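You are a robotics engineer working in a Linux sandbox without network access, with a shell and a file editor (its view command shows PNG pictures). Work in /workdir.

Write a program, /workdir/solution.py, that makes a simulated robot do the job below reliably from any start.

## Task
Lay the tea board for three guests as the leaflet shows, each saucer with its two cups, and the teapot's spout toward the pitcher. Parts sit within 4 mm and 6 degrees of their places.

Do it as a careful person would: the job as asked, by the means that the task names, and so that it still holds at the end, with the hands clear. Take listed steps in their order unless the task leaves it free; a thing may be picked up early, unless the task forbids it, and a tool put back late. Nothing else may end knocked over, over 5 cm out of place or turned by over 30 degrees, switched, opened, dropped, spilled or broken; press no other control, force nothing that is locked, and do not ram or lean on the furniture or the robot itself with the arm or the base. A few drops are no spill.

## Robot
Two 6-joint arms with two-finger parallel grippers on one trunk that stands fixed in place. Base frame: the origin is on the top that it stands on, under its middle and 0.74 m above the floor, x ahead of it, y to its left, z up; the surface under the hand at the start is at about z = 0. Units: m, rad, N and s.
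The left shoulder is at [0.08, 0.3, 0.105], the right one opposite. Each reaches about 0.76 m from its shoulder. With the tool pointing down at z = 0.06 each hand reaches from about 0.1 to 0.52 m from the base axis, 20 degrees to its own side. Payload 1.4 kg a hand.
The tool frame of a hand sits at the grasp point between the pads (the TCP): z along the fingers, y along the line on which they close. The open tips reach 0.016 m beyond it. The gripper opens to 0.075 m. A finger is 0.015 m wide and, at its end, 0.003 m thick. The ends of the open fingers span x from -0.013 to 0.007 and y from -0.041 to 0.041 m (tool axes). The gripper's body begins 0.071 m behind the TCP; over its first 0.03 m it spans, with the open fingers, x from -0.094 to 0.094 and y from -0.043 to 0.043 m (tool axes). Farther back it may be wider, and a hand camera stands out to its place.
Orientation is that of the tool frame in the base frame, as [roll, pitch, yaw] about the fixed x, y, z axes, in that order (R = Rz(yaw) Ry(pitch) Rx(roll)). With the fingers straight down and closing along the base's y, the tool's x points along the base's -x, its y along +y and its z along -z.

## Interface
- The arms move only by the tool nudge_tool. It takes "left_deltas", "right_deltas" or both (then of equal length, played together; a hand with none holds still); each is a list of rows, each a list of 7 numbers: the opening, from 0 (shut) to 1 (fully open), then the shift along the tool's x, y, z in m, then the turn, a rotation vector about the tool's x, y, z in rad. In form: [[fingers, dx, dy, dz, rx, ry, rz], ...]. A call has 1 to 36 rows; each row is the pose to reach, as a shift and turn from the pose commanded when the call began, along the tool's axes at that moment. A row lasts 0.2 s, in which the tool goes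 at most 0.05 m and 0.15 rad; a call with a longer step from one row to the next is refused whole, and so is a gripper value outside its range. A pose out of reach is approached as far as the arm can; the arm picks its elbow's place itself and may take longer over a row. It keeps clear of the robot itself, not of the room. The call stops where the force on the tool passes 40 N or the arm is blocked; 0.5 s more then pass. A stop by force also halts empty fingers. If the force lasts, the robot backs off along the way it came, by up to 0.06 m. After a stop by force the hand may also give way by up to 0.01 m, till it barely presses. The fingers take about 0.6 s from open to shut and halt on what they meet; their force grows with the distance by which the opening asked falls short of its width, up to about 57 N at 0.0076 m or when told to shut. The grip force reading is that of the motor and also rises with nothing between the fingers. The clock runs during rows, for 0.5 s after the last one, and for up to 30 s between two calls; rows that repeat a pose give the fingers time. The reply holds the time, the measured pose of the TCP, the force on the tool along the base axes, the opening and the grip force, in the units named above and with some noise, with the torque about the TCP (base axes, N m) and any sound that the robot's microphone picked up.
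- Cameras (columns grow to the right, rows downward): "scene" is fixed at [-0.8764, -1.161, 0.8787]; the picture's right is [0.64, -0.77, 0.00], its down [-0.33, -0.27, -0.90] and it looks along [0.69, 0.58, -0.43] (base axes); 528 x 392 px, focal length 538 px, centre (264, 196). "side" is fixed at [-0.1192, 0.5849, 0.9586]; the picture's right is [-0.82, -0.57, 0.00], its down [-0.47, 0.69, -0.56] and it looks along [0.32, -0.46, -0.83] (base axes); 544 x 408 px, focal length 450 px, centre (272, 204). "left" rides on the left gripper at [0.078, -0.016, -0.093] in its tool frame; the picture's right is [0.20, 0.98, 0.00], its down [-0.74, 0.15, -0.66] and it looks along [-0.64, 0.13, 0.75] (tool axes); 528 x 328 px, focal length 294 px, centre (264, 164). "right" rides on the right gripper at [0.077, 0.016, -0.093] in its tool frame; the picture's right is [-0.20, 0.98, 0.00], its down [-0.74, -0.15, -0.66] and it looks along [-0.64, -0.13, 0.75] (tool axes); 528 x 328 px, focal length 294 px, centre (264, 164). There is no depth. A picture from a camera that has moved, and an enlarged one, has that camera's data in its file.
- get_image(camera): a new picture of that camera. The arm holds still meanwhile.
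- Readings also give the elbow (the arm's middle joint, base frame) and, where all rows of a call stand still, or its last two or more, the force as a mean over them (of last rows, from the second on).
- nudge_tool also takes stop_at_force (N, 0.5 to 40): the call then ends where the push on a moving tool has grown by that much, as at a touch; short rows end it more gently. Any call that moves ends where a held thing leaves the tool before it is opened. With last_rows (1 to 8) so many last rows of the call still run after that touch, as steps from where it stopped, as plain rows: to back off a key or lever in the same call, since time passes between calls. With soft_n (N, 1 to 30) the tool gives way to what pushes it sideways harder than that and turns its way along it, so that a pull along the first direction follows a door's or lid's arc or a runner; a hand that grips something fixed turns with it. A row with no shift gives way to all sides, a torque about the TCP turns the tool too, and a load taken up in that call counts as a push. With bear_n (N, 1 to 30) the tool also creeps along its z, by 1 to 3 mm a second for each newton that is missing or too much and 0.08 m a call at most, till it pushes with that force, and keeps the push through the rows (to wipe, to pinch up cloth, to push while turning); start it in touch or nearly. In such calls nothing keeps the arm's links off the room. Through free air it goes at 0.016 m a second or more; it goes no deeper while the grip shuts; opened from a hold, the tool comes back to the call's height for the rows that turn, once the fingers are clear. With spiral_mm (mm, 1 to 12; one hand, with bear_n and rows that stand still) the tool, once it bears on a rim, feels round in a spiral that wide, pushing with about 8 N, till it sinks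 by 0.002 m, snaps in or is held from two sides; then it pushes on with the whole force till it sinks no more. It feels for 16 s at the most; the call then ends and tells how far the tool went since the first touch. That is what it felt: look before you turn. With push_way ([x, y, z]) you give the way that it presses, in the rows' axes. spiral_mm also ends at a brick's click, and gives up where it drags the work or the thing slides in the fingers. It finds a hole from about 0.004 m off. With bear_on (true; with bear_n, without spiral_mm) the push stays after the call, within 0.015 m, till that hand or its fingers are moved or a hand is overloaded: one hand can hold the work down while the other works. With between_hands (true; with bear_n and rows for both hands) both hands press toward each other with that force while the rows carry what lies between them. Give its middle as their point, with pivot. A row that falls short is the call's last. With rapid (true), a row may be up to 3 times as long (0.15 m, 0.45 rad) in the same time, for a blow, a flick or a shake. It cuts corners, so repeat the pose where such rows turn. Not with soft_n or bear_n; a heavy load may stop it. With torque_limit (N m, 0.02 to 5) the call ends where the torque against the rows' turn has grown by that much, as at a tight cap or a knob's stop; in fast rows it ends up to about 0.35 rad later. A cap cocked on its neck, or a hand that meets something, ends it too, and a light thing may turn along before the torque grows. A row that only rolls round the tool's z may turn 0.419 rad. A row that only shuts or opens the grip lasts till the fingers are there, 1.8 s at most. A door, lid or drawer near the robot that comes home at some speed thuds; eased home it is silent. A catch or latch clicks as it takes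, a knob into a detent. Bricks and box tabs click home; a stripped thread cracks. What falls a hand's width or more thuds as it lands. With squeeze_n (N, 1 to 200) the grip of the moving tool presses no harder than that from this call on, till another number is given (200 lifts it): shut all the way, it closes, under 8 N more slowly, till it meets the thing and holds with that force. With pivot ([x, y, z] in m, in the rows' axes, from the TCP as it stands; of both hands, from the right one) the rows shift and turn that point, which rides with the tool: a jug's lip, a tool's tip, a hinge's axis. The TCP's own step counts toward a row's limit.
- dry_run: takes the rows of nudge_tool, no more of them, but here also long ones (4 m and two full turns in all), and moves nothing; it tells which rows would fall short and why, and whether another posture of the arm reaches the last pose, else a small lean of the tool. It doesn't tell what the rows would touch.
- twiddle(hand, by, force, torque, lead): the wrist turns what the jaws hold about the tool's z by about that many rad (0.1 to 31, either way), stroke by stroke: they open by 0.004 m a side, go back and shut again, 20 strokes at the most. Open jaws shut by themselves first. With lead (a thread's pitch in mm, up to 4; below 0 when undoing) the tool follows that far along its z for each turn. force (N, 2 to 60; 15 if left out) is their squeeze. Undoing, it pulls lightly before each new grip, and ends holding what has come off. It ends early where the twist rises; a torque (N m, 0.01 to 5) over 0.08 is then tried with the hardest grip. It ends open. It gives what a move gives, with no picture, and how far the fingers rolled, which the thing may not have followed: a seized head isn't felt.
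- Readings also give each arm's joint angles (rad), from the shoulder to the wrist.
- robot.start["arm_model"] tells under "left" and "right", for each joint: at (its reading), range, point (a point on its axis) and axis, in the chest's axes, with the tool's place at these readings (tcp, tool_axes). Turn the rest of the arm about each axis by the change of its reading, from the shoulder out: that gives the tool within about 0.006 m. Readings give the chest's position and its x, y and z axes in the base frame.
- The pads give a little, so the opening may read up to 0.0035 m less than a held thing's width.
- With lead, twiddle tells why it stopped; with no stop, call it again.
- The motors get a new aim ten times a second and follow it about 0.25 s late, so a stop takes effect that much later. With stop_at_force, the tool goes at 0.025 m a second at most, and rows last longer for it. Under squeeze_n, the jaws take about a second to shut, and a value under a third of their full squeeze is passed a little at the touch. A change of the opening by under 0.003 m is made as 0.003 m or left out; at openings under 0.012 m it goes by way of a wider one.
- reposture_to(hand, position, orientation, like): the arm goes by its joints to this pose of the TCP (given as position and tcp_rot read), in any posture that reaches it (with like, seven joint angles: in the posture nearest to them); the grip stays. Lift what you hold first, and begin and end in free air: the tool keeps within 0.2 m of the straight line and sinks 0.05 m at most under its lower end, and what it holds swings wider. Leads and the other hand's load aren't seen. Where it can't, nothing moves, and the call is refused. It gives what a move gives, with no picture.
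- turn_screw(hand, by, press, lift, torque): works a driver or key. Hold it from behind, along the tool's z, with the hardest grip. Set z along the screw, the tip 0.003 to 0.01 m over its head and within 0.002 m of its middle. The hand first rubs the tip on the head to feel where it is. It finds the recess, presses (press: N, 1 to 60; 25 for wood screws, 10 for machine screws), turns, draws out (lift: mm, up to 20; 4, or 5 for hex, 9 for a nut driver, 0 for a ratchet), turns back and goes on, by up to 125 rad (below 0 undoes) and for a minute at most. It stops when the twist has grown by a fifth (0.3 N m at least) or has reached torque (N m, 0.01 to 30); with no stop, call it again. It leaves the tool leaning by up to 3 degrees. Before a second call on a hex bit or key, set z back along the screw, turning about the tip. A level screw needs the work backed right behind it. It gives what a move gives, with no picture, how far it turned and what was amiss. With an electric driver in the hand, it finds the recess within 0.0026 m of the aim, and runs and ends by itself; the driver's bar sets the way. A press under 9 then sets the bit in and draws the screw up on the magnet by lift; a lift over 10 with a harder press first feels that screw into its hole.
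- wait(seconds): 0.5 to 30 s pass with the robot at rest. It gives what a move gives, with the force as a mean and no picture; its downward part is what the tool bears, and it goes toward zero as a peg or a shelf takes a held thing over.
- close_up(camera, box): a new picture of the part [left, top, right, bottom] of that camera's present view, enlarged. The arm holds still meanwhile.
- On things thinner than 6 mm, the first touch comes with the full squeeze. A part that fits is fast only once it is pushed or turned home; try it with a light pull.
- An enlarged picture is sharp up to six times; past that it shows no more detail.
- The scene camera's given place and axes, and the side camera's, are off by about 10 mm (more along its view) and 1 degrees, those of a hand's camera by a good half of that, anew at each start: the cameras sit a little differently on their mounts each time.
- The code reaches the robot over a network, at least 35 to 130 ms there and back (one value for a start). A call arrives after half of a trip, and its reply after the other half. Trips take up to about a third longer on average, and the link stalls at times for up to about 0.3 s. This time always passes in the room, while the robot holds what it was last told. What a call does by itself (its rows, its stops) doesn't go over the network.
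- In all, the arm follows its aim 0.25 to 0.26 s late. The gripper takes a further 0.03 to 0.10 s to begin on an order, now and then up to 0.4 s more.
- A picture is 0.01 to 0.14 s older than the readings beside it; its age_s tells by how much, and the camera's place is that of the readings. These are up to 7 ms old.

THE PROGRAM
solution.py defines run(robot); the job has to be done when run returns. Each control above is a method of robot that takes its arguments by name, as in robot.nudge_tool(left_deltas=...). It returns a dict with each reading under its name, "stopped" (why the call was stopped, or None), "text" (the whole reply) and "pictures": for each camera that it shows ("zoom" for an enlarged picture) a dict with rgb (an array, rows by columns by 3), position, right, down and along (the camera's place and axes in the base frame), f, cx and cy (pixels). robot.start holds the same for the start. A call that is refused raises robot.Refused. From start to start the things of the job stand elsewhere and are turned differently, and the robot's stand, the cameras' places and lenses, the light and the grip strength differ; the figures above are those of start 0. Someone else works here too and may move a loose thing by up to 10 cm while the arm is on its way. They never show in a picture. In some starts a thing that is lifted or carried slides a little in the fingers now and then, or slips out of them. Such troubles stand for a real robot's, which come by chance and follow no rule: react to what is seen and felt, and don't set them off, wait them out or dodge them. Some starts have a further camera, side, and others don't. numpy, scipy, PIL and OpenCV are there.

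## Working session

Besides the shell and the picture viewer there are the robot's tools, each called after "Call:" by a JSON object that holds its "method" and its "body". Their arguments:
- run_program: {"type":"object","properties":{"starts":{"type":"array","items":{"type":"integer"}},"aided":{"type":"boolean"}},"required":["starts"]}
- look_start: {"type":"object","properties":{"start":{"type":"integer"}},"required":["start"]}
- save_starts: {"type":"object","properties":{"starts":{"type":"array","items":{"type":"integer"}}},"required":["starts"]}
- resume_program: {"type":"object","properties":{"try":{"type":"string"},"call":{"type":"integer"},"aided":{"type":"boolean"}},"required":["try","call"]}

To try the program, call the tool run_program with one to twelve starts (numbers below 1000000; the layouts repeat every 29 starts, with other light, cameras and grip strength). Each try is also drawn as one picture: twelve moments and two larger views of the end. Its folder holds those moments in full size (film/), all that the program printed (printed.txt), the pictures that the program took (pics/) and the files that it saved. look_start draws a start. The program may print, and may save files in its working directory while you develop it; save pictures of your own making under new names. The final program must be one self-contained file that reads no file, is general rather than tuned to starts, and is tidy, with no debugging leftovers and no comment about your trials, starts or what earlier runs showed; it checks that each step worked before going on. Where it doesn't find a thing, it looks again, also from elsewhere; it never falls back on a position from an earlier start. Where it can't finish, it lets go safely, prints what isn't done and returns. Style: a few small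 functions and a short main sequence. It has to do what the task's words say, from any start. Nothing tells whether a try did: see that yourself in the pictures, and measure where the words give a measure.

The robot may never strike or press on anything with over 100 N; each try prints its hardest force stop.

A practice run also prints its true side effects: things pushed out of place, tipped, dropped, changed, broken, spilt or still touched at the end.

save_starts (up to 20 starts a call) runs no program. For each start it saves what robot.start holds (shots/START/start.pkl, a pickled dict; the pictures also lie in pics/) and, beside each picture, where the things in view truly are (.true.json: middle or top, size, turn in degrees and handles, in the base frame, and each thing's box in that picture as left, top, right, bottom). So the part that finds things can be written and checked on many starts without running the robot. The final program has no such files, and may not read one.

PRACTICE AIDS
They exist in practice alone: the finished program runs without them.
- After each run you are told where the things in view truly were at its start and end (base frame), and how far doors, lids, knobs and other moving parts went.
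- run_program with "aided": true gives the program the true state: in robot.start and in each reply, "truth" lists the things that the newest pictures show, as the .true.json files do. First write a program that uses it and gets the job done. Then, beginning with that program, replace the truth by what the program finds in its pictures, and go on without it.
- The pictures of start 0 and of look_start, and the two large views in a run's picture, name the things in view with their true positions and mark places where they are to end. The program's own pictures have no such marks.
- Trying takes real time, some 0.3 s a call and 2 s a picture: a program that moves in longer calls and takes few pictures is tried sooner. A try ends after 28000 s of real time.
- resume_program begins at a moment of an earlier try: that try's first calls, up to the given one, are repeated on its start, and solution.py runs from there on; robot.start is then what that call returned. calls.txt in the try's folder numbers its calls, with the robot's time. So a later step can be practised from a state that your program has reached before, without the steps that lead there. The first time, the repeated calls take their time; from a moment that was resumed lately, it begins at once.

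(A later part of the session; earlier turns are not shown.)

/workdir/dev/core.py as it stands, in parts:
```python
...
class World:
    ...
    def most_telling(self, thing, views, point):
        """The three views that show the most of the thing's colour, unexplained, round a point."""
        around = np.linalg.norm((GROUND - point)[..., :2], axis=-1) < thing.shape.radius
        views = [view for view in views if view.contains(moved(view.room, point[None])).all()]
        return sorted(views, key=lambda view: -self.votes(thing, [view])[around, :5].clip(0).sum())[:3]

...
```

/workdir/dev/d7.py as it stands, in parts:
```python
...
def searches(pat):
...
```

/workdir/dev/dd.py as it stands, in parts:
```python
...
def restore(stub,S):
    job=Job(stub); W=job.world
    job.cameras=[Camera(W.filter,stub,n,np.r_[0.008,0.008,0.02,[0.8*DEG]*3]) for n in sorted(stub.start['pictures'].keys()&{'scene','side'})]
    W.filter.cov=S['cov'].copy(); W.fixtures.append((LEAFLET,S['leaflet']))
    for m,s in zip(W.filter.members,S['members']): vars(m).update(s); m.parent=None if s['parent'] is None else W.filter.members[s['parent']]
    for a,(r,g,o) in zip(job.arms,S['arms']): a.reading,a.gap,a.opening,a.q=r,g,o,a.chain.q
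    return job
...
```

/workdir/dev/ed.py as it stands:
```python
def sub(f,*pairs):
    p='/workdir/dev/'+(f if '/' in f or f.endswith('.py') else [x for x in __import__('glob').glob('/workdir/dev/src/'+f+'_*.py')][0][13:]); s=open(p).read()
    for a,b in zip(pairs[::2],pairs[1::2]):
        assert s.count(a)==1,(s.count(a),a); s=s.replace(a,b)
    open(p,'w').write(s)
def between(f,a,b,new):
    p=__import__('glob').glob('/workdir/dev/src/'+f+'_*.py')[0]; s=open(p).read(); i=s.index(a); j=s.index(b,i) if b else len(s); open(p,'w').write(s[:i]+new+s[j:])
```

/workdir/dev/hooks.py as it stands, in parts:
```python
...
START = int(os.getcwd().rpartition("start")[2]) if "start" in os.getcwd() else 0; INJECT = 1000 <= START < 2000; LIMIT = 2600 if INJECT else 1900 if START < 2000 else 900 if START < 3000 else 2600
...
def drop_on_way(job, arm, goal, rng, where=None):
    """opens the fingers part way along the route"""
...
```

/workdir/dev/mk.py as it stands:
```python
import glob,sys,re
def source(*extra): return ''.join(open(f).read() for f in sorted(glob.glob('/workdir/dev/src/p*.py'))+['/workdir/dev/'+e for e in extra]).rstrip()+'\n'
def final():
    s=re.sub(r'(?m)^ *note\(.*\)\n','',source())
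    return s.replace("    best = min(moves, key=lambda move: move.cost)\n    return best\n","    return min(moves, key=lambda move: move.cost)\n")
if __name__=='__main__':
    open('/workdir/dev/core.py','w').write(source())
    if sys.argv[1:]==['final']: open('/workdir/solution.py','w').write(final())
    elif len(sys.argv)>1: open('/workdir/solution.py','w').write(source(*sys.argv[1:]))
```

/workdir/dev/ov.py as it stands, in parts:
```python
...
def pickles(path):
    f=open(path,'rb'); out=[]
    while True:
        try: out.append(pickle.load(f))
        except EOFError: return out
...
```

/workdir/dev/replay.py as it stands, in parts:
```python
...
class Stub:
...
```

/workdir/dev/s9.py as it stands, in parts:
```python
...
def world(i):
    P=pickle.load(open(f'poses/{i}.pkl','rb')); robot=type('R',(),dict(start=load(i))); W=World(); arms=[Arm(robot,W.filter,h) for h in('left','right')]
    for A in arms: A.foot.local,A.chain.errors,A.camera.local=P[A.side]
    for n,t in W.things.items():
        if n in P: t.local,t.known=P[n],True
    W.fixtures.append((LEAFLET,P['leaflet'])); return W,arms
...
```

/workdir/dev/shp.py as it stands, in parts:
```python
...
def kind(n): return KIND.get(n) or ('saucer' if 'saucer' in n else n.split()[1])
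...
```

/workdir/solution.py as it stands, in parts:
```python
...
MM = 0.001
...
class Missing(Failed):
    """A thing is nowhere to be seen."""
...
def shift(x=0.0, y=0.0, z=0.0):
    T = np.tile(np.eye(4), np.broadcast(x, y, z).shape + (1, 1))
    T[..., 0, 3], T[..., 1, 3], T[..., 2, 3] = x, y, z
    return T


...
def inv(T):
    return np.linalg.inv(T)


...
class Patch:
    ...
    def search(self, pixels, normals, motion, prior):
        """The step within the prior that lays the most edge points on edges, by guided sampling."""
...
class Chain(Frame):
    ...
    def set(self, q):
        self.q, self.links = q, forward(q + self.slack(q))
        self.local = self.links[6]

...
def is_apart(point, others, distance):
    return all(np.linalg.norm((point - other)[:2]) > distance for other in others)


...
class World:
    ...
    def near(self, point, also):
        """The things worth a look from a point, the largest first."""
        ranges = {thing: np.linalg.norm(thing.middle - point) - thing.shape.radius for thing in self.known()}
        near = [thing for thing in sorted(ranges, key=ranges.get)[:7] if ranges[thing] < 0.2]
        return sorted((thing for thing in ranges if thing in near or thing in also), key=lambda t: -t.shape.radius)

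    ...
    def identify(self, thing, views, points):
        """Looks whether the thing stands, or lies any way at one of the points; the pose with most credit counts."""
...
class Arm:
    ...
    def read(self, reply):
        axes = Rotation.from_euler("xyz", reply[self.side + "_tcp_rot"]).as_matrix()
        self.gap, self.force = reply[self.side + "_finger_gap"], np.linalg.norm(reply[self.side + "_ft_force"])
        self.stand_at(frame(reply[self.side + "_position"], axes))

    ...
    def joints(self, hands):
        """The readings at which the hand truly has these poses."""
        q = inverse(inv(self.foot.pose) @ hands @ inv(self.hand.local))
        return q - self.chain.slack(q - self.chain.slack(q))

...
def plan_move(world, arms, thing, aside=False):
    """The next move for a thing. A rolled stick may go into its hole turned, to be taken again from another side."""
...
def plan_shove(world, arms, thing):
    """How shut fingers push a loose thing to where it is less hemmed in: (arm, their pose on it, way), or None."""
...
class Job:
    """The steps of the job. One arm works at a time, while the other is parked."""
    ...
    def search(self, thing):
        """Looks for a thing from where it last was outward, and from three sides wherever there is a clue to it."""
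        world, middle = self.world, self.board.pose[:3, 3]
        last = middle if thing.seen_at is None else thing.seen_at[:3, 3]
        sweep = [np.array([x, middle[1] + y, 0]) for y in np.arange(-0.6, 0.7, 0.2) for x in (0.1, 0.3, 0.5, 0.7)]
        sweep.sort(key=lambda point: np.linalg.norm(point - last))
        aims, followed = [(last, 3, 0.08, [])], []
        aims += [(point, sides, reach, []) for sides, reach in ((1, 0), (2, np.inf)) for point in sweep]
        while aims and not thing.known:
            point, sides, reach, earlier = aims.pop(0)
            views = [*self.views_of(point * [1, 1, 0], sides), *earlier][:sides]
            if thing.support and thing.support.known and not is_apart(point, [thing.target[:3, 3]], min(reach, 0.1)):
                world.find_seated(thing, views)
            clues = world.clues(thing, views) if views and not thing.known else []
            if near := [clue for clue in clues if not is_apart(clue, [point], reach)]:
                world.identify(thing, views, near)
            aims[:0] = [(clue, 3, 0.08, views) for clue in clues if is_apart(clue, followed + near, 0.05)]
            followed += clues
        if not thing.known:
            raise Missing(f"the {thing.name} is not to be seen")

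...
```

```bash
cd /workdir/dev; export OMP_NUM_THREADS=1 OPENBLAS_NUM_THREADS=1; cat > e15.py <<'EOF'
from ed import *
sub('p9', '''        aims, followed = [(last, 3, 0.08, [])], []
''', '''        aims, followed, gallery = [(last, 3, 0.08, [])], [], []
''')
sub('p9', '''            if thing.support and thing.support.known and not is_apart(point''', '''            gallery = [*dict.fromkeys(gallery[-40:] + views)]
            if thing.support and thing.support.known and not is_apart(point''')
sub('p9', '''                world.identify(thing, views, near)
''', '''                world.identify(thing, views, near)
                if not thing.known and set(best := world.most_telling(thing, gallery, near[0])) - set(views):
                    world.identify(thing, best, near)
''')
EOF
python e15.py; cat >> hooks.py <<'EOF'


if 4000 <= START < 5000:
    RNG = np.random.default_rng(START); plain_put, plain_lay = Job.put, Job.lay; LIMIT = 1500; CUPS = START % 5 == 4
    ONLY = ["pan", "green saucer", "white saucer", "green aroma cup", "white aroma cup", "green tasting cup"] if CUPS else ["pan", "grate", "teapot", "block", "scoop", "brush"]
    DROPS = ["green aroma cup", "white aroma cup", "green tasting cup", "white saucer"] * 2 if CUPS else ["scoop", "brush"] * 3
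    def put(job, arm):
        thing = arm.load
        if thing.name not in DROPS: return plain_put(job, arm)
        DROPS.remove(thing.name); drop_on_way(job, arm, arm.joints(shift(z=thing.kind.depth * MM + 0.015) @ thing.target @ inv(thing.local)), RNG)
    def lay(job):
        job.parts = [p for p in job.parts if p.name in ONLY]
        job.world.due = lambda: max((p for p in job.parts if not p.placed), key=lambda p: p.fallen and (p.toppled or not p.rolled))
        plain_lay(job); raise Missing("trial over")
    Job.put, Job.lay = put, lay
EOF
python mk.py hooks.py; python -c "import ast;ast.parse(open('/workdir/solution.py').read())"; python - <<'EOF'
from t39 import *
for run,call in (('041_start3007',457),('041_start2030',175)):
    run='/workdir/runs/'+run; s=next(s for s in pickles(run+'/searches.pkl') if s['call']==call)
    stub=Stub(run); job=restore(stub,s['state']); t=job.world.things[s['name']]; stub.k=call
    job.busy={a.side:a for a in job.arms}[s['state']['busy']] if s['state']['busy'] else None
    try: job.search(t)
    except Done: print('diverged')
    print(stub.k,t.known,t.middle*1e3,t.fallen,t.toppled,t.rolled)
    if t.known:
        m=plan_move(job.world,job.arms,t); print('move',m.cost, m.spot is not None)
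        if m.cost>8: print(plan_shove(job.world,job.arms,t) is not None)
EOF
cp -r src src_ctx16b
```

```text
779 True [494.5 179.2  29.6] True True True
move 1.3560565368848763 True
181 True [554.3 236.9  15.5] True False True
move 3.3591799877272055 True
```

```bash
cd /workdir/dev; export OMP_NUM_THREADS=1 OPENBLAS_NUM_THREADS=1; cat > t44.py <<'EOF'
from t39 import *
run,call,last='/workdir/runs/'+sys.argv[1],int(sys.argv[2]),int(sys.argv[3]); s=next(s for s in pickles(run+'/searches.pkl') if s['call']==call)
stub=Stub(run,last); job=restore(stub,s['state']); t=job.world.things[s['name']]; stub.k=call
job.busy={a.side:a for a in job.arms}[s['state']['busy']] if s['state']['busy'] else None
pv,pc,pi=job.views_of,job.world.clues,job.world.identify
def vo(p,n): print('aim',np.round(p*1e3),n,'from',stub.k); return pv(p,n)
def cl(t,V): C=pc(t,V); print('   clues',len(V),stub.k,[np.round(c*1e3).astype(int).tolist() for c in C]); return C
def idn(t,V,P): pi(t,V,P); print('   identify',len(V),t.known)
job.views_of,job.world.clues,job.world.identify=vo,cl,idn
try: job.search(t)
except Done: print('diverged')
EOF
python t44.py 041_start3007 457 530
```

```text
aim [422. 246.   0.] 3 from 457
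   clues 3 463 []
aim [500. 306.   0.] 1 from 463
   clues 1 465 [[805, 668, 5], [775, 650, 15], [720, 617, 35], [749, 633, 25]]
aim [805. 668.   0.] 3 from 465
   clues 2 467 []
aim [775. 650.   0.] 3 from 467
   clues 2 469 []
aim [720. 617.   0.] 3 from 469
   clues 3 473 [[612, 734, 11]]
aim [612. 734.   0.] 3 from 473
   clues 3 477 [[576, 738, 5], [684, 739, 5]]
   identify 3 False
aim [749. 633.   0.] 3 from 477
   clues 2 479 []
aim [300. 306.   0.] 1 from 479
   clues 1 481 []
aim [500. 106.   0.] 1 from 481
   clues 1 484 [[498, 176, 32]]
aim [498. 176.   0.] 3 from 484
   clues 3 493 []
aim [300. 106.   0.] 1 from 493
   clues 1 497 []
aim [500. 506.   0.] 1 from 497
   clues 1 499 [[418, 729, 10], [404, 701, 25], [391, 645, 55]]
aim [418. 729.   0.] 3 from 499
   clues 3 505 []
aim [404. 701.   0.] 3 from 505
   clues 3 511 [[535, 206, 7]]
aim [391. 645.   0.] 3 from 511
   clues 3 517 [[255, 744, 6]]
aim [255. 744.   0.] 3 from 517
   clues 3 523 [[262, 743, 7]]
   identify 3 False
   identify 3 False
aim [700. 306.   0.] 1 from 523
   clues 1 525 [[806, 671, 5], [780, 641, 15], [753, 613, 25], [727, 586, 35]]
aim [300. 506.   0.] 1 from 525
   clues 1 527 []
aim [700. 106.   0.] 1 from 527
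   clues 1 529 [[518, 176, 31], [793, 411, 10], [763, 398, 25], [657, 703, 15], [729, 750, 6], [805, 464, 6]]
aim [793. 411.   0.] 3 from 529
replay ends at 530 nudge_tool
diverged
```

```bash
cd /workdir/dev; export OMP_NUM_THREADS=1 OPENBLAS_NUM_THREADS=1; cat > e16.py <<'EOF'
from ed import *
sub('p9', '''                if not thing.known and set(best := world.most_telling(thing, gallery, near[0])) - set(views):
                    world.identify(thing, best, near)
''', '''            if (near or earlier) and not thing.known:
                best = world.most_telling(thing, gallery, (near or [point])[0])
                if len(best) > 1 and set(best) - set(views):
                    world.identify(thing, best, near or [point])
''')
EOF
python e16.py; python mk.py hooks.py; python t44.py 041_start3007 457 530 | tail -8;  python t44.py 041_start3003 727 830 | tail -8; sed -n '/def search/,/def approach/p' src/p9_job.py
```

```text
   identify 3 False
aim [300. 306.   0.] 1 from 479
   clues 1 481 []
aim [500. 106.   0.] 1 from 481
   clues 1 484 [[498, 176, 32]]
aim [498. 176.   0.] 3 from 484
   clues 3 493 []
   identify 3 True
aim [837. 549.   0.] 3 from 806
   clues 2 808 []
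   identify 3 False
aim [300.  -1.   0.] 2 from 808
   clues 2 814 []
aim [ 300. -201.    0.] 2 from 814
   clues 2 819 [[233, -118, 21]]
   identify 2 True
    def search(self, thing):
        """Looks for a thing from where it last was outward, and from three sides wherever there is a clue to it."""
        world, middle = self.world, self.board.pose[:3, 3]
        last = middle if thing.seen_at is None else thing.seen_at[:3, 3]
        sweep = [np.array([x, middle[1] + y, 0]) for y in np.arange(-0.6, 0.7, 0.2) for x in (0.1, 0.3, 0.5, 0.7)]
        sweep.sort(key=lambda point: np.linalg.norm(point - last))
        aims, followed, gallery = [(last, 3, 0.08, [])], [], []
        aims += [(point, sides, reach, []) for sides, reach in ((1, 0), (2, np.inf)) for point in sweep]
        while aims and not thing.known:
            point, sides, reach, earlier = aims.pop(0)
            views = [*self.views_of(point * [1, 1, 0], sides), *earlier][:sides]
            gallery = [*dict.fromkeys(gallery[-40:] + views)]
            if thing.support and thing.support.known and not is_apart(point, [thing.target[:3, 3]], min(reach, 0.1)):
                world.find_seated(thing, views)
            clues = world.clues(thing, views) if views and not thing.known else []
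            if near := [clue for clue in clues if not is_apart(clue, [point], reach)]:
                world.identify(thing, views, near)
            if (near or earlier) and not thing.known:
                best = world.most_telling(thing, gallery, (near or [point])[0])
                if len(best) > 1 and set(best) - set(views):
                    world.identify(thing, best, near or [point])
            aims[:0] = [(clue, 3, 0.08, views) for clue in clues if is_apart(clue, followed + near, 0.05)]
            followed += clues
        if not thing.known:
            raise Missing(f"the {thing.name} is not to be seen")

    def approach(self, arm, thing, pose, gap):
```

Call:
{"method": "run_program", "body": {"starts": [4000,4001,4002,4003,4004,4005,4006,4007,4008,4009], "aided": true}}

```text
start 4000: the program ran to its end; ended at 835 s after 427 calls; force stops 0; side effects: none; picture: runs/042_start4000/film.png
truly, at the start (base frame, m): drip pan middle [0.127, -0.064, 0.015], turned 61.0 degrees; bamboo grate middle [0.324, -0.277, 0.009], turned -80.0 degrees; clay teapot middle [0.468, -0.291, 0.031], turned -83.0 degrees; teapot infuser middle [0.48, -0.471, 0.024], turned -16.0 degrees; clay lid middle [0.366, -0.458, 0.016], turned 141.0 degrees; sharing pitcher middle [0.608, -0.253, 0.033], turned -178.0 degrees; copper strainer middle [0.606, -0.352, 0.01], turned 0.0 degrees; tool block middle [0.236, -0.375, 0.025], turned 88.0 degrees; bamboo scoop middle [0.509, 0.129, 0.006], turned 4.0 degrees; pot brush middle [0.513, -0.117, 0.006], turned 179.0 degrees; green oblong saucer middle [0.436, 0.27, 0.008], turned 98.0 degrees; green tasting cup middle [0.528, 0.301, 0.015], turned 174.0 degrees; green aroma cup middle [0.421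, 0.48, 0.025], turned -83.0 degrees; white oblong saucer middle [0.564, 0.426, 0.008], turned -85.0 degrees; white tasting cup middle [0.175, 0.162, 0.015], turned 39.0 degrees; white aroma cup middle [0.629, 0.304, 0.025], turned -58.0 degrees
truly, at the end (base frame, m): drip pan middle [0.416, 0.025, 0.023], turned 90.0 degrees; bamboo grate middle [0.417, 0.025, 0.041], turned 90.0 degrees; clay teapot middle [0.418, 0.024, 0.076], turned -90.0 degrees; teapot infuser middle [0.48, -0.471, 0.024], turned -16.0 degrees; clay lid middle [0.366, -0.458, 0.016], turned 141.0 degrees; sharing pitcher middle [0.608, -0.253, 0.033], turned -178.0 degrees; copper strainer middle [0.606, -0.352, 0.01], turned 0.0 degrees; tool block middle [0.418, 0.14, 0.039], turned 90.0 degrees; bamboo scoop middle [0.435, 0.139, 0.093], turned -90.0 degrees; pot brush middle [0.4, 0.14, 0.089], turned -180.0 degrees; green oblong saucer middle [0.436, 0.27, 0.008], turned 98.0 degrees; green tasting cup middle [0.528, 0.301, 0.015], turned 174.0 degrees; green aroma cup middle [0.421, 0.48, 0.025], turned -83.0 degrees; white oblong saucer middle [0.564, 0.426, 0.008], turned -85.0 degrees; white tasting cup middle [0.175, 0.162, 0.015], turned 39.0 degrees; white aroma cup middle [0.629, 0.304, 0.025], turned -58.0 degrees
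Stopped: trial over
The tea board is laid.

start 4001: the program ran to its end; ended at 977 s after 480 calls; force stops 0; side effects: none; picture: runs/042_start4001/film.png
truly, at the start (base frame, m): drip pan middle [0.134, 0.019, 0.015], turned -173.0 degrees; bamboo grate middle [0.435, -0.403, 0.009], turned 71.0 degrees; clay teapot middle [0.229, -0.321, 0.031], turned -30.0 degrees; teapot infuser middle [0.19, -0.122, 0.024], turned -56.0 degrees; clay lid middle [0.579, -0.292, 0.016], turned -7.0 degrees; sharing pitcher middle [0.439, -0.195, 0.033], turned -117.0 degrees; copper strainer middle [0.612, -0.164, 0.01], turned 19.0 degrees; tool block middle [0.068, -0.09, 0.025], turned 113.0 degrees; bamboo scoop middle [0.514, 0.146, 0.006], turned -6.0 degrees; pot brush middle [0.513, -0.03, 0.006], turned 176.0 degrees; green oblong saucer middle [0.154, 0.416, 0.008], turned -98.0 degrees; green tasting cup middle [0.554, 0.345, 0.015], turned 78.0 degrees; green aroma cup middle [0.042, 0.462, 0.025], turned 99.0 degrees; white oblong saucer middle [0.447, 0.331, 0.008], turned -12.0 degrees; white tasting cup middle [0.313, 0.576, 0.015], turned 123.0 degrees; white aroma cup middle [0.348, 0.425, 0.025], turned 175.0 degrees
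truly, at the end (base frame, m): drip pan middle [0.417, 0.125, 0.023], turned -89.0 degrees; bamboo grate middle [0.418, 0.125, 0.041], turned 91.0 degrees; clay teapot middle [0.419, 0.124, 0.076], turned -90.0 degrees; teapot infuser middle [0.19, -0.122, 0.024], turned -56.0 degrees; clay lid middle [0.579, -0.292, 0.016], turned -7.0 degrees; sharing pitcher middle [0.439, -0.195, 0.033], turned -117.0 degrees; copper strainer middle [0.612, -0.164, 0.01], turned 19.0 degrees; tool block middle [0.416, 0.239, 0.039], turned -91.0 degrees; bamboo scoop middle [0.434, 0.239, 0.093], turned -1.0 degrees; pot brush middle [0.399, 0.24, 0.089], turned 0.0 degrees; green oblong saucer middle [0.154, 0.416, 0.008], turned -98.0 degrees; green tasting cup middle [0.555, 0.345, 0.015], turned 80.0 degrees; green aroma cup middle [0.042, 0.462, 0.025], turned 99.0 degrees; white oblong saucer middle [0.447, 0.331, 0.008], turned -12.0 degrees; white tasting cup middle [0.313, 0.576, 0.015], turned 123.0 degrees; white aroma cup middle [0.348, 0.425, 0.025], turned 175.0 degrees
Stopped: trial over
Not in place: scoop

start 4002: the program ran to its end; ended at 1502 s after 528 calls; force stops 0; side effects: none; picture: runs/042_start4002/film.png
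truly, at the start (base frame, m): drip pan middle [0.109, -0.139, 0.015], turned -58.0 degrees; bamboo grate middle [0.347, -0.286, 0.009], turned -87.0 degrees; clay teapot middle [0.453, -0.303, 0.031], turned -87.0 degrees; teapot infuser middle [0.221, -0.316, 0.024], turned -46.0 degrees; clay lid middle [0.455, -0.476, 0.016], turned 39.0 degrees; sharing pitcher middle [0.631, -0.267, 0.033], turned 41.0 degrees; copper strainer middle [0.569, -0.358, 0.01], turned -78.0 degrees; tool block middle [0.226, -0.484, 0.025], turned -129.0 degrees; bamboo scoop middle [0.541, 0.027, 0.006], turned -14.0 degrees; pot brush middle [0.541, -0.134, 0.006], turned -160.0 degrees; green oblong saucer middle [0.193, 0.207, 0.008], turned -120.0 degrees; green tasting cup middle [0.611, 0.285, 0.015], turned 112.0 degrees; green aroma cup middle [0.387, 0.404, 0.025], turned -120.0 degrees; white oblong saucer middle [0.518, 0.293, 0.008], turned 106.0 degrees; white tasting cup middle [0.369, 0.326, 0.015], turned 76.0 degrees; white aroma cup middle [0.624, 0.404, 0.025], turned 13.0 degrees
truly, at the end (base frame, m): drip pan middle [0.417, 0.025, 0.023], turned -90.0 degrees; bamboo grate middle [0.418, 0.025, 0.041], turned 90.0 degrees; clay teapot middle [0.418, 0.024, 0.076], turned -90.0 degrees; teapot infuser middle [0.221, -0.316, 0.024], turned -46.0 degrees; clay lid middle [0.455, -0.476, 0.016], turned 39.0 degrees; sharing pitcher middle [0.631, -0.267, 0.033], turned 41.0 degrees; copper strainer middle [0.569, -0.358, 0.01], turned -78.0 degrees; tool block middle [0.417, 0.14, 0.039], turned -91.0 degrees; bamboo scoop middle [0.503, -0.16, 0.01], turned -81.0 degrees; pot brush middle [0.491, -0.162, 0.006], turned -171.0 degrees; green oblong saucer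 middle [0.193, 0.207, 0.008], turned -120.0 degrees; green tasting cup middle [0.611, 0.285, 0.015], turned 112.0 degrees; green aroma cup middle [0.387, 0.404, 0.025], turned -120.0 degrees; white oblong saucer middle [0.518, 0.293, 0.008], turned 106.0 degrees; white tasting cup middle [0.369, 0.326, 0.015], turned 76.0 degrees; white aroma cup middle [0.624, 0.404, 0.025], turned 13.0 degrees
Stopped: dev limit
CRASH ": rows}, **options)
  File "solution.py", line 2433, in call
    if DEV["t"] > LIMIT: raise TimeoutError("dev limit")
                         ^^^^^^^^^^^^^^^^^^^^^^^^^^^^^^^
TimeoutError: dev limit

start 4003: the program ran to its end; ended at 1335 s after 705 calls; force stops 0; side effects: none; picture: runs/042_start4003/film.png
truly, at the start (base frame, m): drip pan middle [0.219, -0.392, 0.015], turned 138.0 degrees; bamboo grate middle [0.353, -0.359, 0.009], turned -86.0 degrees; clay teapot middle [0.458, -0.374, 0.031], turned -83.0 degrees; teapot infuser middle [0.333, -0.596, 0.024], turned -152.0 degrees; clay lid middle [0.518, -0.562, 0.016], turned -24.0 degrees; sharing pitcher middle [0.341, -0.498, 0.033], turned -101.0 degrees; copper strainer middle [0.598, -0.469, 0.01], turned -58.0 degrees; tool block middle [0.249, -0.499, 0.025], turned 107.0 degrees; bamboo scoop middle [0.521, -0.011, 0.006], turned 4.0 degrees; pot brush middle [0.517, -0.195, 0.006], turned -178.0 degrees; green oblong saucer middle [0.195, -0.047, 0.008], turned -10.0 degrees; green tasting cup middle [0.199, 0.12, 0.015], turned 102.0 degrees; green aroma cup middle [0.494, 0.291, 0.025], turned -70.0 degrees; white oblong saucer middle [0.105, 0.109, 0.008], turned 60.0 degrees; white tasting cup middle [0.377, 0.189, 0.015], turned 27.0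 degrees; white aroma cup middle [0.674, 0.226, 0.025], turned -50.0 degrees
truly, at the end (base frame, m): drip pan middle [0.417, -0.076, 0.023], turned -90.0 degrees; bamboo grate middle [0.418, -0.076, 0.041], turned -90.0 degrees; clay teapot middle [0.419, -0.078, 0.076], turned -90.0 degrees; teapot infuser middle [0.333, -0.596, 0.024], turned -152.0 degrees; clay lid middle [0.518, -0.562, 0.016], turned -24.0 degrees; sharing pitcher middle [0.341, -0.498, 0.033], turned -101.0 degrees; copper strainer middle [0.598, -0.469, 0.01], turned -58.0 degrees; tool block middle [0.417, 0.04, 0.039], turned 90.0 degrees; bamboo scoop middle [0.434, 0.039, 0.093], turned -90.0 degrees; pot brush middle [0.399, 0.04, 0.089], turned -91.0 degrees; green oblong saucer middle [0.195, -0.047, 0.008], turned -10.0 degrees; green tasting cup middle [0.199, 0.12, 0.015], turned 102.0 degrees; green aroma cup middle [0.494, 0.291, 0.025], turned -70.0 degrees; white oblong saucer middle [0.105, 0.109, 0.008], turned 60.0 degrees; white tasting cup middle [0.377, 0.189, 0.015], turned 27.0 degrees; white aroma cup middle [0.674, 0.226, 0.025], turned -50.0 degrees
Stopped: trial over
The tea board is laid.

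start 4004: the program ran to its end; ended at 1503 s after 556 calls; force stops 0; side effects: none; picture: runs/042_start4004/film.png
truly, at the start (base frame, m): drip pan middle [0.144, -0.135, 0.015], turned -8.0 degrees; bamboo grate middle [0.369, -0.164, 0.009], turned -94.0 degrees; clay teapot middle [0.463, -0.182, 0.031], turned -82.0 degrees; teapot infuser middle [0.669, -0.2, 0.024], turned -128.0 degrees; clay lid middle [0.23, -0.399, 0.016], turned -66.0 degrees; sharing pitcher middle [0.553, -0.124, 0.033], turned -79.0 degrees; copper strainer middle [0.411, -0.334, 0.01], turned -142.0 degrees; tool block middle [0.268, -0.226, 0.025], turned -41.0 degrees; bamboo scoop middle [0.542, 0.17, 0.006], turned -2.0 degrees; pot brush middle [0.542, 0.017, 0.006], turned 170.0 degrees; green oblong saucer middle [0.176, 0.178, 0.008], turned 112.0 degrees; green tasting cup middle [0.457, 0.386, 0.015], turned -27.0 degrees; green aroma cup middle [0.38, 0.399, 0.025], turned 38.0 degrees; white oblong saucer middle [0.117, 0.425, 0.008], turned 7.0 degrees; white tasting cup middle [0.322, 0.487, 0.015], turned 143.0 degrees; white aroma cup middle [0.279, 0.392, 0.025], turned -84.0 degrees
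truly, at the end (base frame, m): drip pan middle [0.417, 0.125, 0.023], turned -90.0 degrees; bamboo grate middle [0.369, -0.164, 0.009], turned -94.0 degrees; clay teapot middle [0.463, -0.182, 0.031], turned -82.0 degrees; teapot infuser middle [0.669, -0.2, 0.024], turned -128.0 degrees; clay lid middle [0.23, -0.399, 0.016], turned -66.0 degrees; sharing pitcher middle [0.553, -0.124, 0.033], turned -79.0 degrees; copper strainer middle [0.411, -0.334, 0.01], turned -142.0 degrees; tool block middle [0.268, -0.226, 0.025], turned -41.0 degrees; bamboo scoop middle [0.542, 0.17, 0.006], turned -2.0 degrees; pot brush middle [0.542, 0.017, 0.006], turned 170.0 degrees; green oblong saucer middle [0.315, 0.212, 0.029], turned -90.0 degrees; green tasting cup middle [0.457, 0.386, 0.015], turned -27.0 degrees; green aroma cup middle [0.316, 0.239, 0.056], turned 67.0 degrees; white oblong saucer middle [0.316, 0.1, 0.029], turned -90.0 degrees; white tasting cup middle [0.322, 0.487, 0.015], turned 143.0 degrees; white aroma cup middle [0.278, 0.364, 0.025], turned -90.0 degrees
Stopped: dev limit
CRASH ": rows}, **options)
  File "solution.py", line 2433, in call
    if DEV["t"] > LIMIT: raise TimeoutError("dev limit")
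                         ^^^^^^^^^^^^^^^^^^^^^^^^^^^^^^^
TimeoutError: dev limit

start 4005: the program ran to its end; ended at 994 s after 542 calls; force stops 0; side effects: none; picture: runs/042_start4005/film.png
truly, at the start (base frame, m): drip pan middle [0.108, 0.137, 0.015], turned -9.0 degrees; bamboo grate middle [0.531, -0.181, 0.009], turned 136.0 degrees; clay teapot middle [0.383, 0.012, 0.031], turned 5.0 degrees; teapot infuser middle [0.369, -0.2, 0.024], turned -72.0 degrees; clay lid middle [0.247, -0.064, 0.016], turned -76.0 degrees; sharing pitcher middle [0.54, 0.051, 0.033], turned 165.0 degrees; copper strainer middle [0.574, -0.06, 0.01], turned -67.0 degrees; tool block middle [0.164, 0.258, 0.025], turned 92.0 degrees; bamboo scoop middle [0.51, 0.421, 0.006], turned -5.0 degrees; pot brush middle [0.505, 0.223, 0.006], turned 180.0 degrees; green oblong saucer middle [0.341, 0.596, 0.008], turned 95.0 degrees; green tasting cup middle [0.472, 0.792, 0.015], turned -3.0 degrees; green aroma cup middle [0.201, 0.502, 0.025], turned -98.0 degrees; white oblong saucer middle [0.443, 0.546, 0.008], turned 77.0 degrees; white tasting cup middle [0.164, 0.405, 0.015], turned 90.0 degrees; white aroma cup middle [0.507, 0.635, 0.025], turned -106.0 degrees
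truly, at the end (base frame, m): drip pan middle [0.417, 0.324, 0.023], turned -90.0 degrees; bamboo grate middle [0.418, 0.324, 0.041], turned 90.0 degrees; clay teapot middle [0.418, 0.323, 0.076], turned -90.0 degrees; teapot infuser middle [0.369, -0.2, 0.024], turned -72.0 degrees; clay lid middle [0.247, -0.064, 0.016], turned -76.0 degrees; sharing pitcher middle [0.54, 0.051, 0.033], turned 165.0 degrees; copper strainer middle [0.574, -0.06, 0.01], turned -67.0 degrees; tool block middle [0.417, 0.441, 0.039], turned 90.0 degrees; bamboo scoop middle [0.435, 0.44, 0.093], turned -90.0 degrees; pot brush middle [0.399, 0.441, 0.089], turned 90.0 degrees; green oblong saucer middle [0.341, 0.596, 0.008], turned 95.0 degrees; green tasting cup middle [0.472, 0.792, 0.015], turned -3.0 degrees; green aroma cup middle [0.201, 0.502, 0.025], turned -98.0 degrees; white oblong saucer middle [0.443, 0.546, 0.008], turned 77.0 degrees; white tasting cup middle [0.164, 0.405, 0.015], turned 90.0 degrees; white aroma cup middle [0.507, 0.635, 0.025], turned -106.0 degrees
Stopped: trial over
The tea board is laid.

start 4006: the program ran to its end; ended at 903 s after 524 calls; force stops 0; side effects: none; picture: runs/042_start4006/film.png
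truly, at the start (base frame, m): drip pan middle [0.175, -0.189, 0.015], turned -101.0 degrees; bamboo grate middle [0.343, -0.046, 0.009], turned 52.0 degrees; clay teapot middle [0.466, 0.0, 0.031], turned -86.0 degrees; teapot infuser middle [0.122, 0.039, 0.024], turned -11.0 degrees; clay lid middle [0.194, 0.211, 0.016], turned 142.0 degrees; sharing pitcher middle [0.608, 0.044, 0.033], turned 166.0 degrees; copper strainer middle [0.461, -0.178, 0.01], turned -13.0 degrees; tool block middle [0.326, -0.208, 0.025], turned -84.0 degrees; bamboo scoop middle [0.513, 0.41, 0.006], turned -4.0 degrees; pot brush middle [0.507, 0.197, 0.006], turned -175.0 degrees; green oblong saucer middle [0.329, 0.533, 0.008], turned -176.0 degrees; green tasting cup middle [0.441, 0.608, 0.015], turned -169.0 degrees; green aroma cup middle [0.549, 0.655, 0.025], turned -60.0 degrees; white oblong saucer middle [0.334, 0.715, 0.008], turned -165.0 degrees; white tasting cup middle [0.468, 0.54, 0.015], turned -95.0 degrees; white aroma cup middle [0.31, 0.799, 0.025], turned 44.0 degrees
truly, at the end (base frame, m): drip pan middle [0.416, 0.326, 0.023], turned 90.0 degrees; bamboo grate middle [0.416, 0.326, 0.041], turned -90.0 degrees; clay teapot middle [0.417, 0.323, 0.076], turned -90.0 degrees; teapot infuser middle [0.122, 0.039, 0.024], turned -11.0 degrees; clay lid middle [0.194, 0.211, 0.016], turned 142.0 degrees; sharing pitcher middle [0.608, 0.044, 0.033], turned 166.0 degrees; copper strainer middle [0.461, -0.178, 0.01], turned -13.0 degrees; tool block middle [0.416, 0.44, 0.039], turned -90.0 degrees; bamboo scoop middle [0.434, 0.44, 0.093], turned -90.0 degrees; pot brush middle [0.399, 0.439, 0.089], turned 180.0 degrees; green oblong saucer middle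 [0.329, 0.533, 0.008], turned -176.0 degrees; green tasting cup middle [0.441, 0.608, 0.015], turned -169.0 degrees; green aroma cup middle [0.549, 0.655, 0.025], turned -60.0 degrees; white oblong saucer middle [0.334, 0.715, 0.008], turned -165.0 degrees; white tasting cup middle [0.468, 0.54, 0.015], turned -95.0 degrees; white aroma cup middle [0.31, 0.799, 0.025], turned 44.0 degrees
Stopped: trial over
The tea board is laid.

start 4007: the program ran to its end; ended at 1043 s after 563 calls; force stops 0; side effects: none; picture: runs/042_start4007/film.png
truly, at the start (base frame, m): drip pan middle [0.162, 0.045, 0.015], turned -80.0 degrees; bamboo grate middle [0.157, -0.123, 0.009], turned -39.0 degrees; clay teapot middle [0.469, -0.195, 0.031], turned -96.0 degrees; teapot infuser middle [0.439, -0.333, 0.024], turned 75.0 degrees; clay lid middle [0.299, -0.17, 0.016], turned 154.0 degrees; sharing pitcher middle [0.634, -0.162, 0.033], turned -20.0 degrees; copper strainer middle [0.321, -0.312, 0.01], turned 55.0 degrees; tool block middle [0.307, -0.414, 0.025], turned -136.0 degrees; bamboo scoop middle [0.507, 0.181, 0.006], turned -4.0 degrees; pot brush middle [0.503, -0.033, 0.006], turned -177.0 degrees; green oblong saucer middle [0.218, 0.263, 0.008], turned -95.0 degrees; green tasting cup middle [0.355, 0.486, 0.015], turned 83.0 degrees; green aroma cup middle [0.515, 0.297, 0.025], turned 98.0 degrees; white oblong saucer middle [0.653, 0.482, 0.008], turned 71.0 degrees; white tasting cup middle [0.155, 0.368, 0.015], turned -131.0 degrees; white aroma cup middle [0.433, 0.411, 0.025], turned -178.0 degrees
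truly, at the end (base frame, m): drip pan middle [0.417, 0.125, 0.023], turned -90.0 degrees; bamboo grate middle [0.418, 0.125, 0.041], turned -90.0 degrees; clay teapot middle [0.419, 0.122, 0.076], turned -90.0 degrees; teapot infuser middle [0.439, -0.333, 0.024], turned 75.0 degrees; clay lid middle [0.299, -0.17, 0.016], turned 154.0 degrees; sharing pitcher middle [0.634, -0.162, 0.033], turned -20.0 degrees; copper strainer middle [0.321, -0.312, 0.01], turned 55.0 degrees; tool block middle [0.418, 0.241, 0.039], turned -91.0 degrees; bamboo scoop middle [0.435, 0.24, 0.093], turned -90.0 degrees; pot brush middle [0.4, 0.241, 0.089], turned -92.0 degrees; green oblong saucer middle [0.218, 0.263, 0.008], turned -95.0 degrees; green tasting cup middle [0.355, 0.486, 0.015], turned 83.0 degrees; green aroma cup middle [0.515, 0.297, 0.025], turned 98.0 degrees; white oblong saucer middle [0.653, 0.482, 0.008], turned 71.0 degrees; white tasting cup middle [0.155, 0.368, 0.015], turned -131.0 degrees; white aroma cup middle [0.433, 0.411, 0.025], turned -178.0 degrees
Stopped: trial over
The tea board is laid.

start 4008: the program ran to its end; ended at 856 s after 450 calls; force stops 0; side effects: none; picture: runs/042_start4008/film.png
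truly, at the start (base frame, m): drip pan middle [0.19, -0.422, 0.015], turned 178.0 degrees; bamboo grate middle [0.374, -0.419, 0.009], turned -93.0 degrees; clay teapot middle [0.475, -0.405, 0.031], turned -81.0 degrees; teapot infuser middle [0.469, -0.552, 0.024], turned -176.0 degrees; clay lid middle [0.145, -0.152, 0.016], turned 101.0 degrees; sharing pitcher middle [0.746, -0.388, 0.033], turned 48.0 degrees; copper strainer middle [0.584, -0.391, 0.01], turned 134.0 degrees; tool block middle [0.253, -0.33, 0.025], turned 1.0 degrees; bamboo scoop middle [0.518, 0.0, 0.006], turned -12.0 degrees; pot brush middle [0.527, -0.193, 0.006], turned 166.0 degrees; green oblong saucer middle [0.411, 0.401, 0.008], turned 69.0 degrees; green tasting cup middle [0.367, 0.25, 0.015], turned -108.0 degrees; green aroma cup middle [0.245, 0.219, 0.025], turned 101.0 degrees; white oblong saucer middle [0.454, 0.163, 0.008], turned -79.0 degrees; white tasting cup middle [0.145, 0.232, 0.015], turned 58.0 degrees; white aroma cup middle [0.614, 0.257, 0.025], turned -116.0 degrees
truly, at the end (base frame, m): drip pan middle [0.418, -0.075, 0.023], turned -90.0 degrees; bamboo grate middle [0.418, -0.075, 0.041], turned 90.0 degrees; clay teapot middle [0.418, -0.076, 0.076], turned -90.0 degrees; teapot infuser middle [0.469, -0.552, 0.024], turned -176.0 degrees; clay lid middle [0.145, -0.152, 0.016], turned 101.0 degrees; sharing pitcher middle [0.746, -0.388, 0.033], turned 48.0 degrees; copper strainer middle [0.584, -0.391, 0.01], turned 134.0 degrees; tool block middle [0.417, 0.04, 0.039], turned 89.0 degrees; bamboo scoop middle [0.435, 0.04, 0.093], turned -91.0 degrees; pot brush middle [0.399, 0.04, 0.089], turned 91.0 degrees; green oblong saucer middle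 [0.411, 0.401, 0.008], turned 69.0 degrees; green tasting cup middle [0.367, 0.25, 0.015], turned -108.0 degrees; green aroma cup middle [0.245, 0.219, 0.025], turned 101.0 degrees; white oblong saucer middle [0.454, 0.163, 0.008], turned -79.0 degrees; white tasting cup middle [0.145, 0.232, 0.015], turned 58.0 degrees; white aroma cup middle [0.614, 0.257, 0.025], turned -116.0 degrees
Stopped: trial over
The tea board is laid.

start 4009: the program ran to its end; ended at 1503 s after 559 calls; force stops 0; side effects: none; picture: runs/042_start4009/film.png
truly, at the start (base frame, m): drip pan middle [0.17, -0.486, 0.015], turned -165.0 degrees; bamboo grate middle [0.335, -0.491, 0.009], turned 50.0 degrees; clay teapot middle [0.46, -0.506, 0.031], turned -87.0 degrees; teapot infuser middle [0.286, -0.698, 0.024], turned 30.0 degrees; clay lid middle [0.59, -0.589, 0.016], turned 107.0 degrees; sharing pitcher middle [0.545, -0.415, 0.033], turned -90.0 degrees; copper strainer middle [0.661, -0.469, 0.01], turned 163.0 degrees; tool block middle [0.382, -0.726, 0.025], turned -83.0 degrees; bamboo scoop middle [0.514, -0.042, 0.006], turned 6.0 degrees; pot brush middle [0.534, -0.28, 0.006], turned -159.0 degrees; green oblong saucer middle [0.33, 0.15, 0.008], turned -46.0 degrees; green tasting cup middle [0.457, 0.278, 0.015], turned 164.0 degrees; green aroma cup middle [0.344, 0.291, 0.025], turned 29.0 degrees; white oblong saucer middle [0.447, 0.11, 0.008], turned -114.0 degrees; white tasting cup middle [0.103, 0.007, 0.015], turned -67.0 degrees; white aroma cup middle [0.53, 0.25, 0.025], turned -87.0 degrees
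truly, at the end (base frame, m): drip pan middle [0.178, -0.388, 0.015], turned -24.0 degrees; bamboo grate middle [0.335, -0.491, 0.009], turned 50.0 degrees; clay teapot middle [0.46, -0.506, 0.031], turned -87.0 degrees; teapot infuser middle [0.286, -0.698, 0.024], turned 30.0 degrees; clay lid middle [0.59, -0.589, 0.016], turned 107.0 degrees; sharing pitcher middle [0.545, -0.415, 0.033], turned -90.0 degrees; copper strainer middle [0.661, -0.469, 0.01], turned 163.0 degrees; tool block middle [0.382, -0.726, 0.025], turned -83.0 degrees; bamboo scoop middle [0.514, -0.042, 0.006], turned 6.0 degrees; pot brush middle [0.534, -0.28, 0.006], turned -159.0 degrees; green oblong saucer middle [0.315, -0.087, 0.029], turned -90.0 degrees; green tasting cup middle [0.457, 0.278, 0.015], turned 164.0 degrees; green aroma cup middle [0.314, -0.06, 0.056], turned 24.0 degrees; white oblong saucer middle [0.316, -0.201, 0.029], turned -90.0 degrees; white tasting cup middle [0.103, 0.007, 0.015], turned -67.0 degrees; white aroma cup middle [0.421, -0.06, 0.029], turned -88.0 degrees
Stopped: dev limit
CRASH ": rows}, **options)
  File "solution.py", line 2433, in call
    if DEV["t"] > LIMIT: raise TimeoutError("dev limit")
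                         ^^^^^^^^^^^^^^^^^^^^^^^^^^^^^^^
TimeoutError: dev limit
```

```bash
cd /workdir/runs; for s in 4002 4004 4009; do echo == $s; grep -e INJECT -e FOUND -e TROUBLE -e SHOVE -e LOST -e RIGHT -e PLACED -e "PLAN none" -e "seated?" 042_start$s/log.txt | grep -v "injected drop" | cut -c1-135 | head -50; done
```

```text
== 4002
[71 120s] PLACED pan [-0.  -0.1 -0.3 -0.7  0.1 -0.1] stray [0.1 0. ]
[115 177s] PLACED grate [-0.3  0.4 -0.   0.4  0.1 -0.4] stray [0.6 0. ]
[145 211s] PLACED teapot [-0.2 -0.2  0.  -0.1  0.1  0.1] stray [0.4 0.4]
[188 272s] PLACED block [ 0.2 -0.1 -0.5 -0.   0.  -0.8] stray [ 0.2 -0.1]
[212 322s] INJECT drop scoop [507.2 -63.2 170.8]
[220 342s] FOUND scoop [ 553.1 -114.1    9.4] 5 fallen truth ([0.552, -0.114, 0.01], 87)
[220 342s] SHOVE scoop 2.3 left tip [568.8 -86.8  18.3] way [-46.  -79.7]
[224 362s] TROUBLE the scoop has to be taken in another way
[226 368s] SHOVE scoop -1.2 right tip [569.3 -83.6  18.3] way [-51.  -88.3]
[248 410s] FOUND scoop [ 504.5 -161.6    8.3] 4 fallen truth ([0.503, -0.16, 0.01], 87)
[252 424s] TROUBLE the brush is not where it was
[527 1501s] NOT FOUND brush [602. 635.   6.] 0 table truth ([0.491, -0.162, 0.006], 90)
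== 4004
[52 106s] TROUBLE it slipped out of the fingers
[63 139s] FOUND pan [ 141.  -135.    14.7] 0 table truth ([0.144, -0.135, 0.015], 0)
[94 206s] PLACED pan [ 0.3 -0.1 -0.5 -0.5 -0.1 -0.1] stray [ 0.1 -0.2]
[124 247s] PLACED green saucer [ 0.7  0.1  0.5 -0.1  0.   0.4] stray [ 0.1 -0.7]
[132 263s] INJECT drop white saucer [326.9 175.1  94.1]
[139 281s] seated? white saucer False 287/0.51/0.54 211/0.44/0.32 218/0.70/0.06
[139 281s] FOUND white saucer [331.2 174.   44.4] 1 fallen truth ([0.334, 0.171, 0.044], 0)
[152 326s] INJECT drop white saucer [300.  111.7  79.6]
[159 339s] seated? white saucer True 279/0.70/0.97 274/0.72/0.95 272/0.76/0.98
[159 339s] FOUND white saucer [300.8 111.7  34.3] 0 seat truth ([0.304, 0.109, 0.034], 0)
[192 370s] PLACED white saucer [-0.1  0.7  0.3 -0.1 -0.1 -0. ] stray [0.7 0.1]
[200 386s] INJECT drop green aroma cup [334.7 293.5 113.4]
[207 402s] seated? green aroma cup False 117/0.38/0.95 83/0.41/1.00 103/0.41/0.47
[207 402s] FOUND green aroma cup [337.2 358.7  15.1] 92 fallen truth ([0.34, 0.355, 0.015], 89)
[207 402s] RIGHT green aroma cup 92 [337.2 358.7  15.1] 5.7 left w50 3 > 3 up 92 [165.3 110.4]
[233 453s] FOUND green aroma cup [168.3 137.4  14. ] 88 fallen truth ([0.171, 0.133, 0.015], 89)
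[233 453s] RIGHT green aroma cup 88 [168.3 137.4  14. ] 2.5 left w31 38 > 50 up 0 [149.5 -19.1]
[306 679s] FOUND green aroma cup [148.4 -21.6  25. ] 0 table truth ([0.152, -0.025, 0.025], 0)
[314 707s] INJECT drop green aroma cup [140.6   6.4 145.9]
[323 733s] FOUND green aroma cup [140.3   5.6  25. ] 0 table truth ([0.143, 0.003, 0.025], 0)
[351 780s] PLACED green aroma cup [ 0.   0.9  0.2 -0.2  0.1 -0.1] stray [ 0.7 -1. ]
[359 798s] INJECT drop white aroma cup [275.  366.5 104.8]
[390 896s] seated? white aroma cup False 125/0.35/0.94 91/0.21/0.97 86/0.49/0.65
[555 1502s] NOT FOUND white aroma cup [-30. -95.  25.] 0 table truth ([0.278, 0.364, 0.025], 0)
== 4009
[73 123s] PLACED pan [ 1.4 -0.6 -0.2  0.1  0.1  0.2] stray [-0.6 -1.5]
[96 155s] PLACED green saucer [ 0.7  0.5  0.4 -0.  -0.  -0.1] stray [ 0.6 -0.7]
[106 179s] INJECT drop white saucer [405.6   1.8 120.2]
[115 208s] FOUND white saucer [405.3   3.3  25.9] 22 fallen truth ([0.406, 0.003, 0.025], 21)
[125 249s] INJECT drop white saucer [376.8 -84.8 116. ]
[133 266s] FOUND white saucer [367.5 -88.6  41. ] 12 fallen truth ([0.369, -0.088, 0.04], 12)
[160 321s] PLACED white saucer [ 0.2  0.4  0.2  0.  -0.   0.1] stray [ 0.4 -0.2]
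[170 342s] INJECT drop green aroma cup [340.8 291.4 104.2]
[177 356s] FOUND green aroma cup [340.6 291.9  25. ] 0 table truth ([0.344, 0.291, 0.025], 0)
[186 383s] INJECT drop green aroma cup [347.9 196.1 254.5]
[200 414s] FOUND green aroma cup [283.5 269.2  14.7] 92 fallen truth ([0.288, 0.269, 0.015], 89)
[200 414s] RIGHT green aroma cup 92 [283.5 269.2  14.7] 3.3 left w31 34 > 60 up 0 [478.7  66.7]
[226 470s] FOUND green aroma cup [482.1  65.4  25. ] 0 table truth ([0.484, 0.065, 0.025], 0)
[252 507s] PLACED green aroma cup [ 0.  -0.9 -0.   0.3 -0.4 -0.1] stray [-0.4 -0.8]
[260 524s] INJECT drop white aroma cup [390.5 -52.4 120.6]
[270 560s] FOUND white aroma cup [420.9 -61.1  31.3] 85 fallen truth ([0.421, -0.06, 0.03], 82)
[270 560s] RIGHT white aroma cup 85 [420.9 -61.1  31.3] none
[270 560s] SHOVE white aroma cup none
[287 591s] RIGHT white aroma cup 84 [420.7 -61.1  30.7] none
[287 591s] SHOVE white aroma cup none
[287 591s] RIGHT white aroma cup 84 [420.7 -61.1  30.7] none
[287 591s] TROUBLE no hand can take the white aroma cup
[294 612s] FOUND white aroma cup [420.3 -61.1  30.7] 82 fallen truth ([0.421, -0.06, 0.03], 82)
[294 612s] RIGHT white aroma cup 82 [420.3 -61.1  30.7] none
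[294 612s] SHOVE white aroma cup none
[294 612s] RIGHT white aroma cup 82 [420.3 -61.1  30.7] none
[294 612s] TROUBLE no hand can take the white aroma cup
[302 643s] FOUND white aroma cup [420.8 -61.   30.3] 82 fallen truth ([0.421, -0.06, 0.03], 82)
[302 643s] RIGHT white aroma cup 82 [420.8 -61.   30.3] none
[302 643s] SHOVE white aroma cup none
[302 643s] RIGHT white aroma cup 82 [420.8 -61.   30.3] none
[302 643s] TROUBLE no hand can take the white aroma cup
[310 677s] FOUND white aroma cup [420.6 -61.   30.1] 82 fallen truth ([0.421, -0.06, 0.03], 82)
[310 677s] RIGHT white aroma cup 82 [420.6 -61.   30.1] none
[310 677s] SHOVE white aroma cup 0.6 right tip [441.  -96.3  34.9] way [-16.   27.7]
[314 698s] TROUBLE the white aroma cup has to be taken in another way
[316 701s] RIGHT white aroma cup 82 [420.2 -60.8  30.1] none
[316 701s] SHOVE white aroma cup none
[316 701s] RIGHT white aroma cup 82 [420.2 -60.8  30.1] none
[316 701s] TROUBLE no hand can take the white aroma cup
[323 723s] FOUND white aroma cup [419.6 -61.   31. ] 82 fallen truth ([0.421, -0.06, 0.03], 82)
[323 723s] RIGHT white aroma cup 82 [419.6 -61.   31. ] none
[323 723s] SHOVE white aroma cup none
[323 723s] RIGHT white aroma cup 82 [419.6 -61.   31. ] none
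[323 723s] TROUBLE no hand can take the white aroma cup
[331 756s] FOUND white aroma cup [420.1 -61.9  30.8] 82 fallen truth ([0.421, -0.06, 0.03], 82)
[331 756s] RIGHT white aroma cup 82 [420.1 -61.9  30.8] none
[331 756s] SHOVE white aroma cup 0.6 right tip [440.6 -97.4  35.7] way [-16.   27.7]
[335 775s] TROUBLE the white aroma cup has to be taken in another way
[337 779s] RIGHT white aroma cup 82 [419.9 -62.1  30.9] none
```

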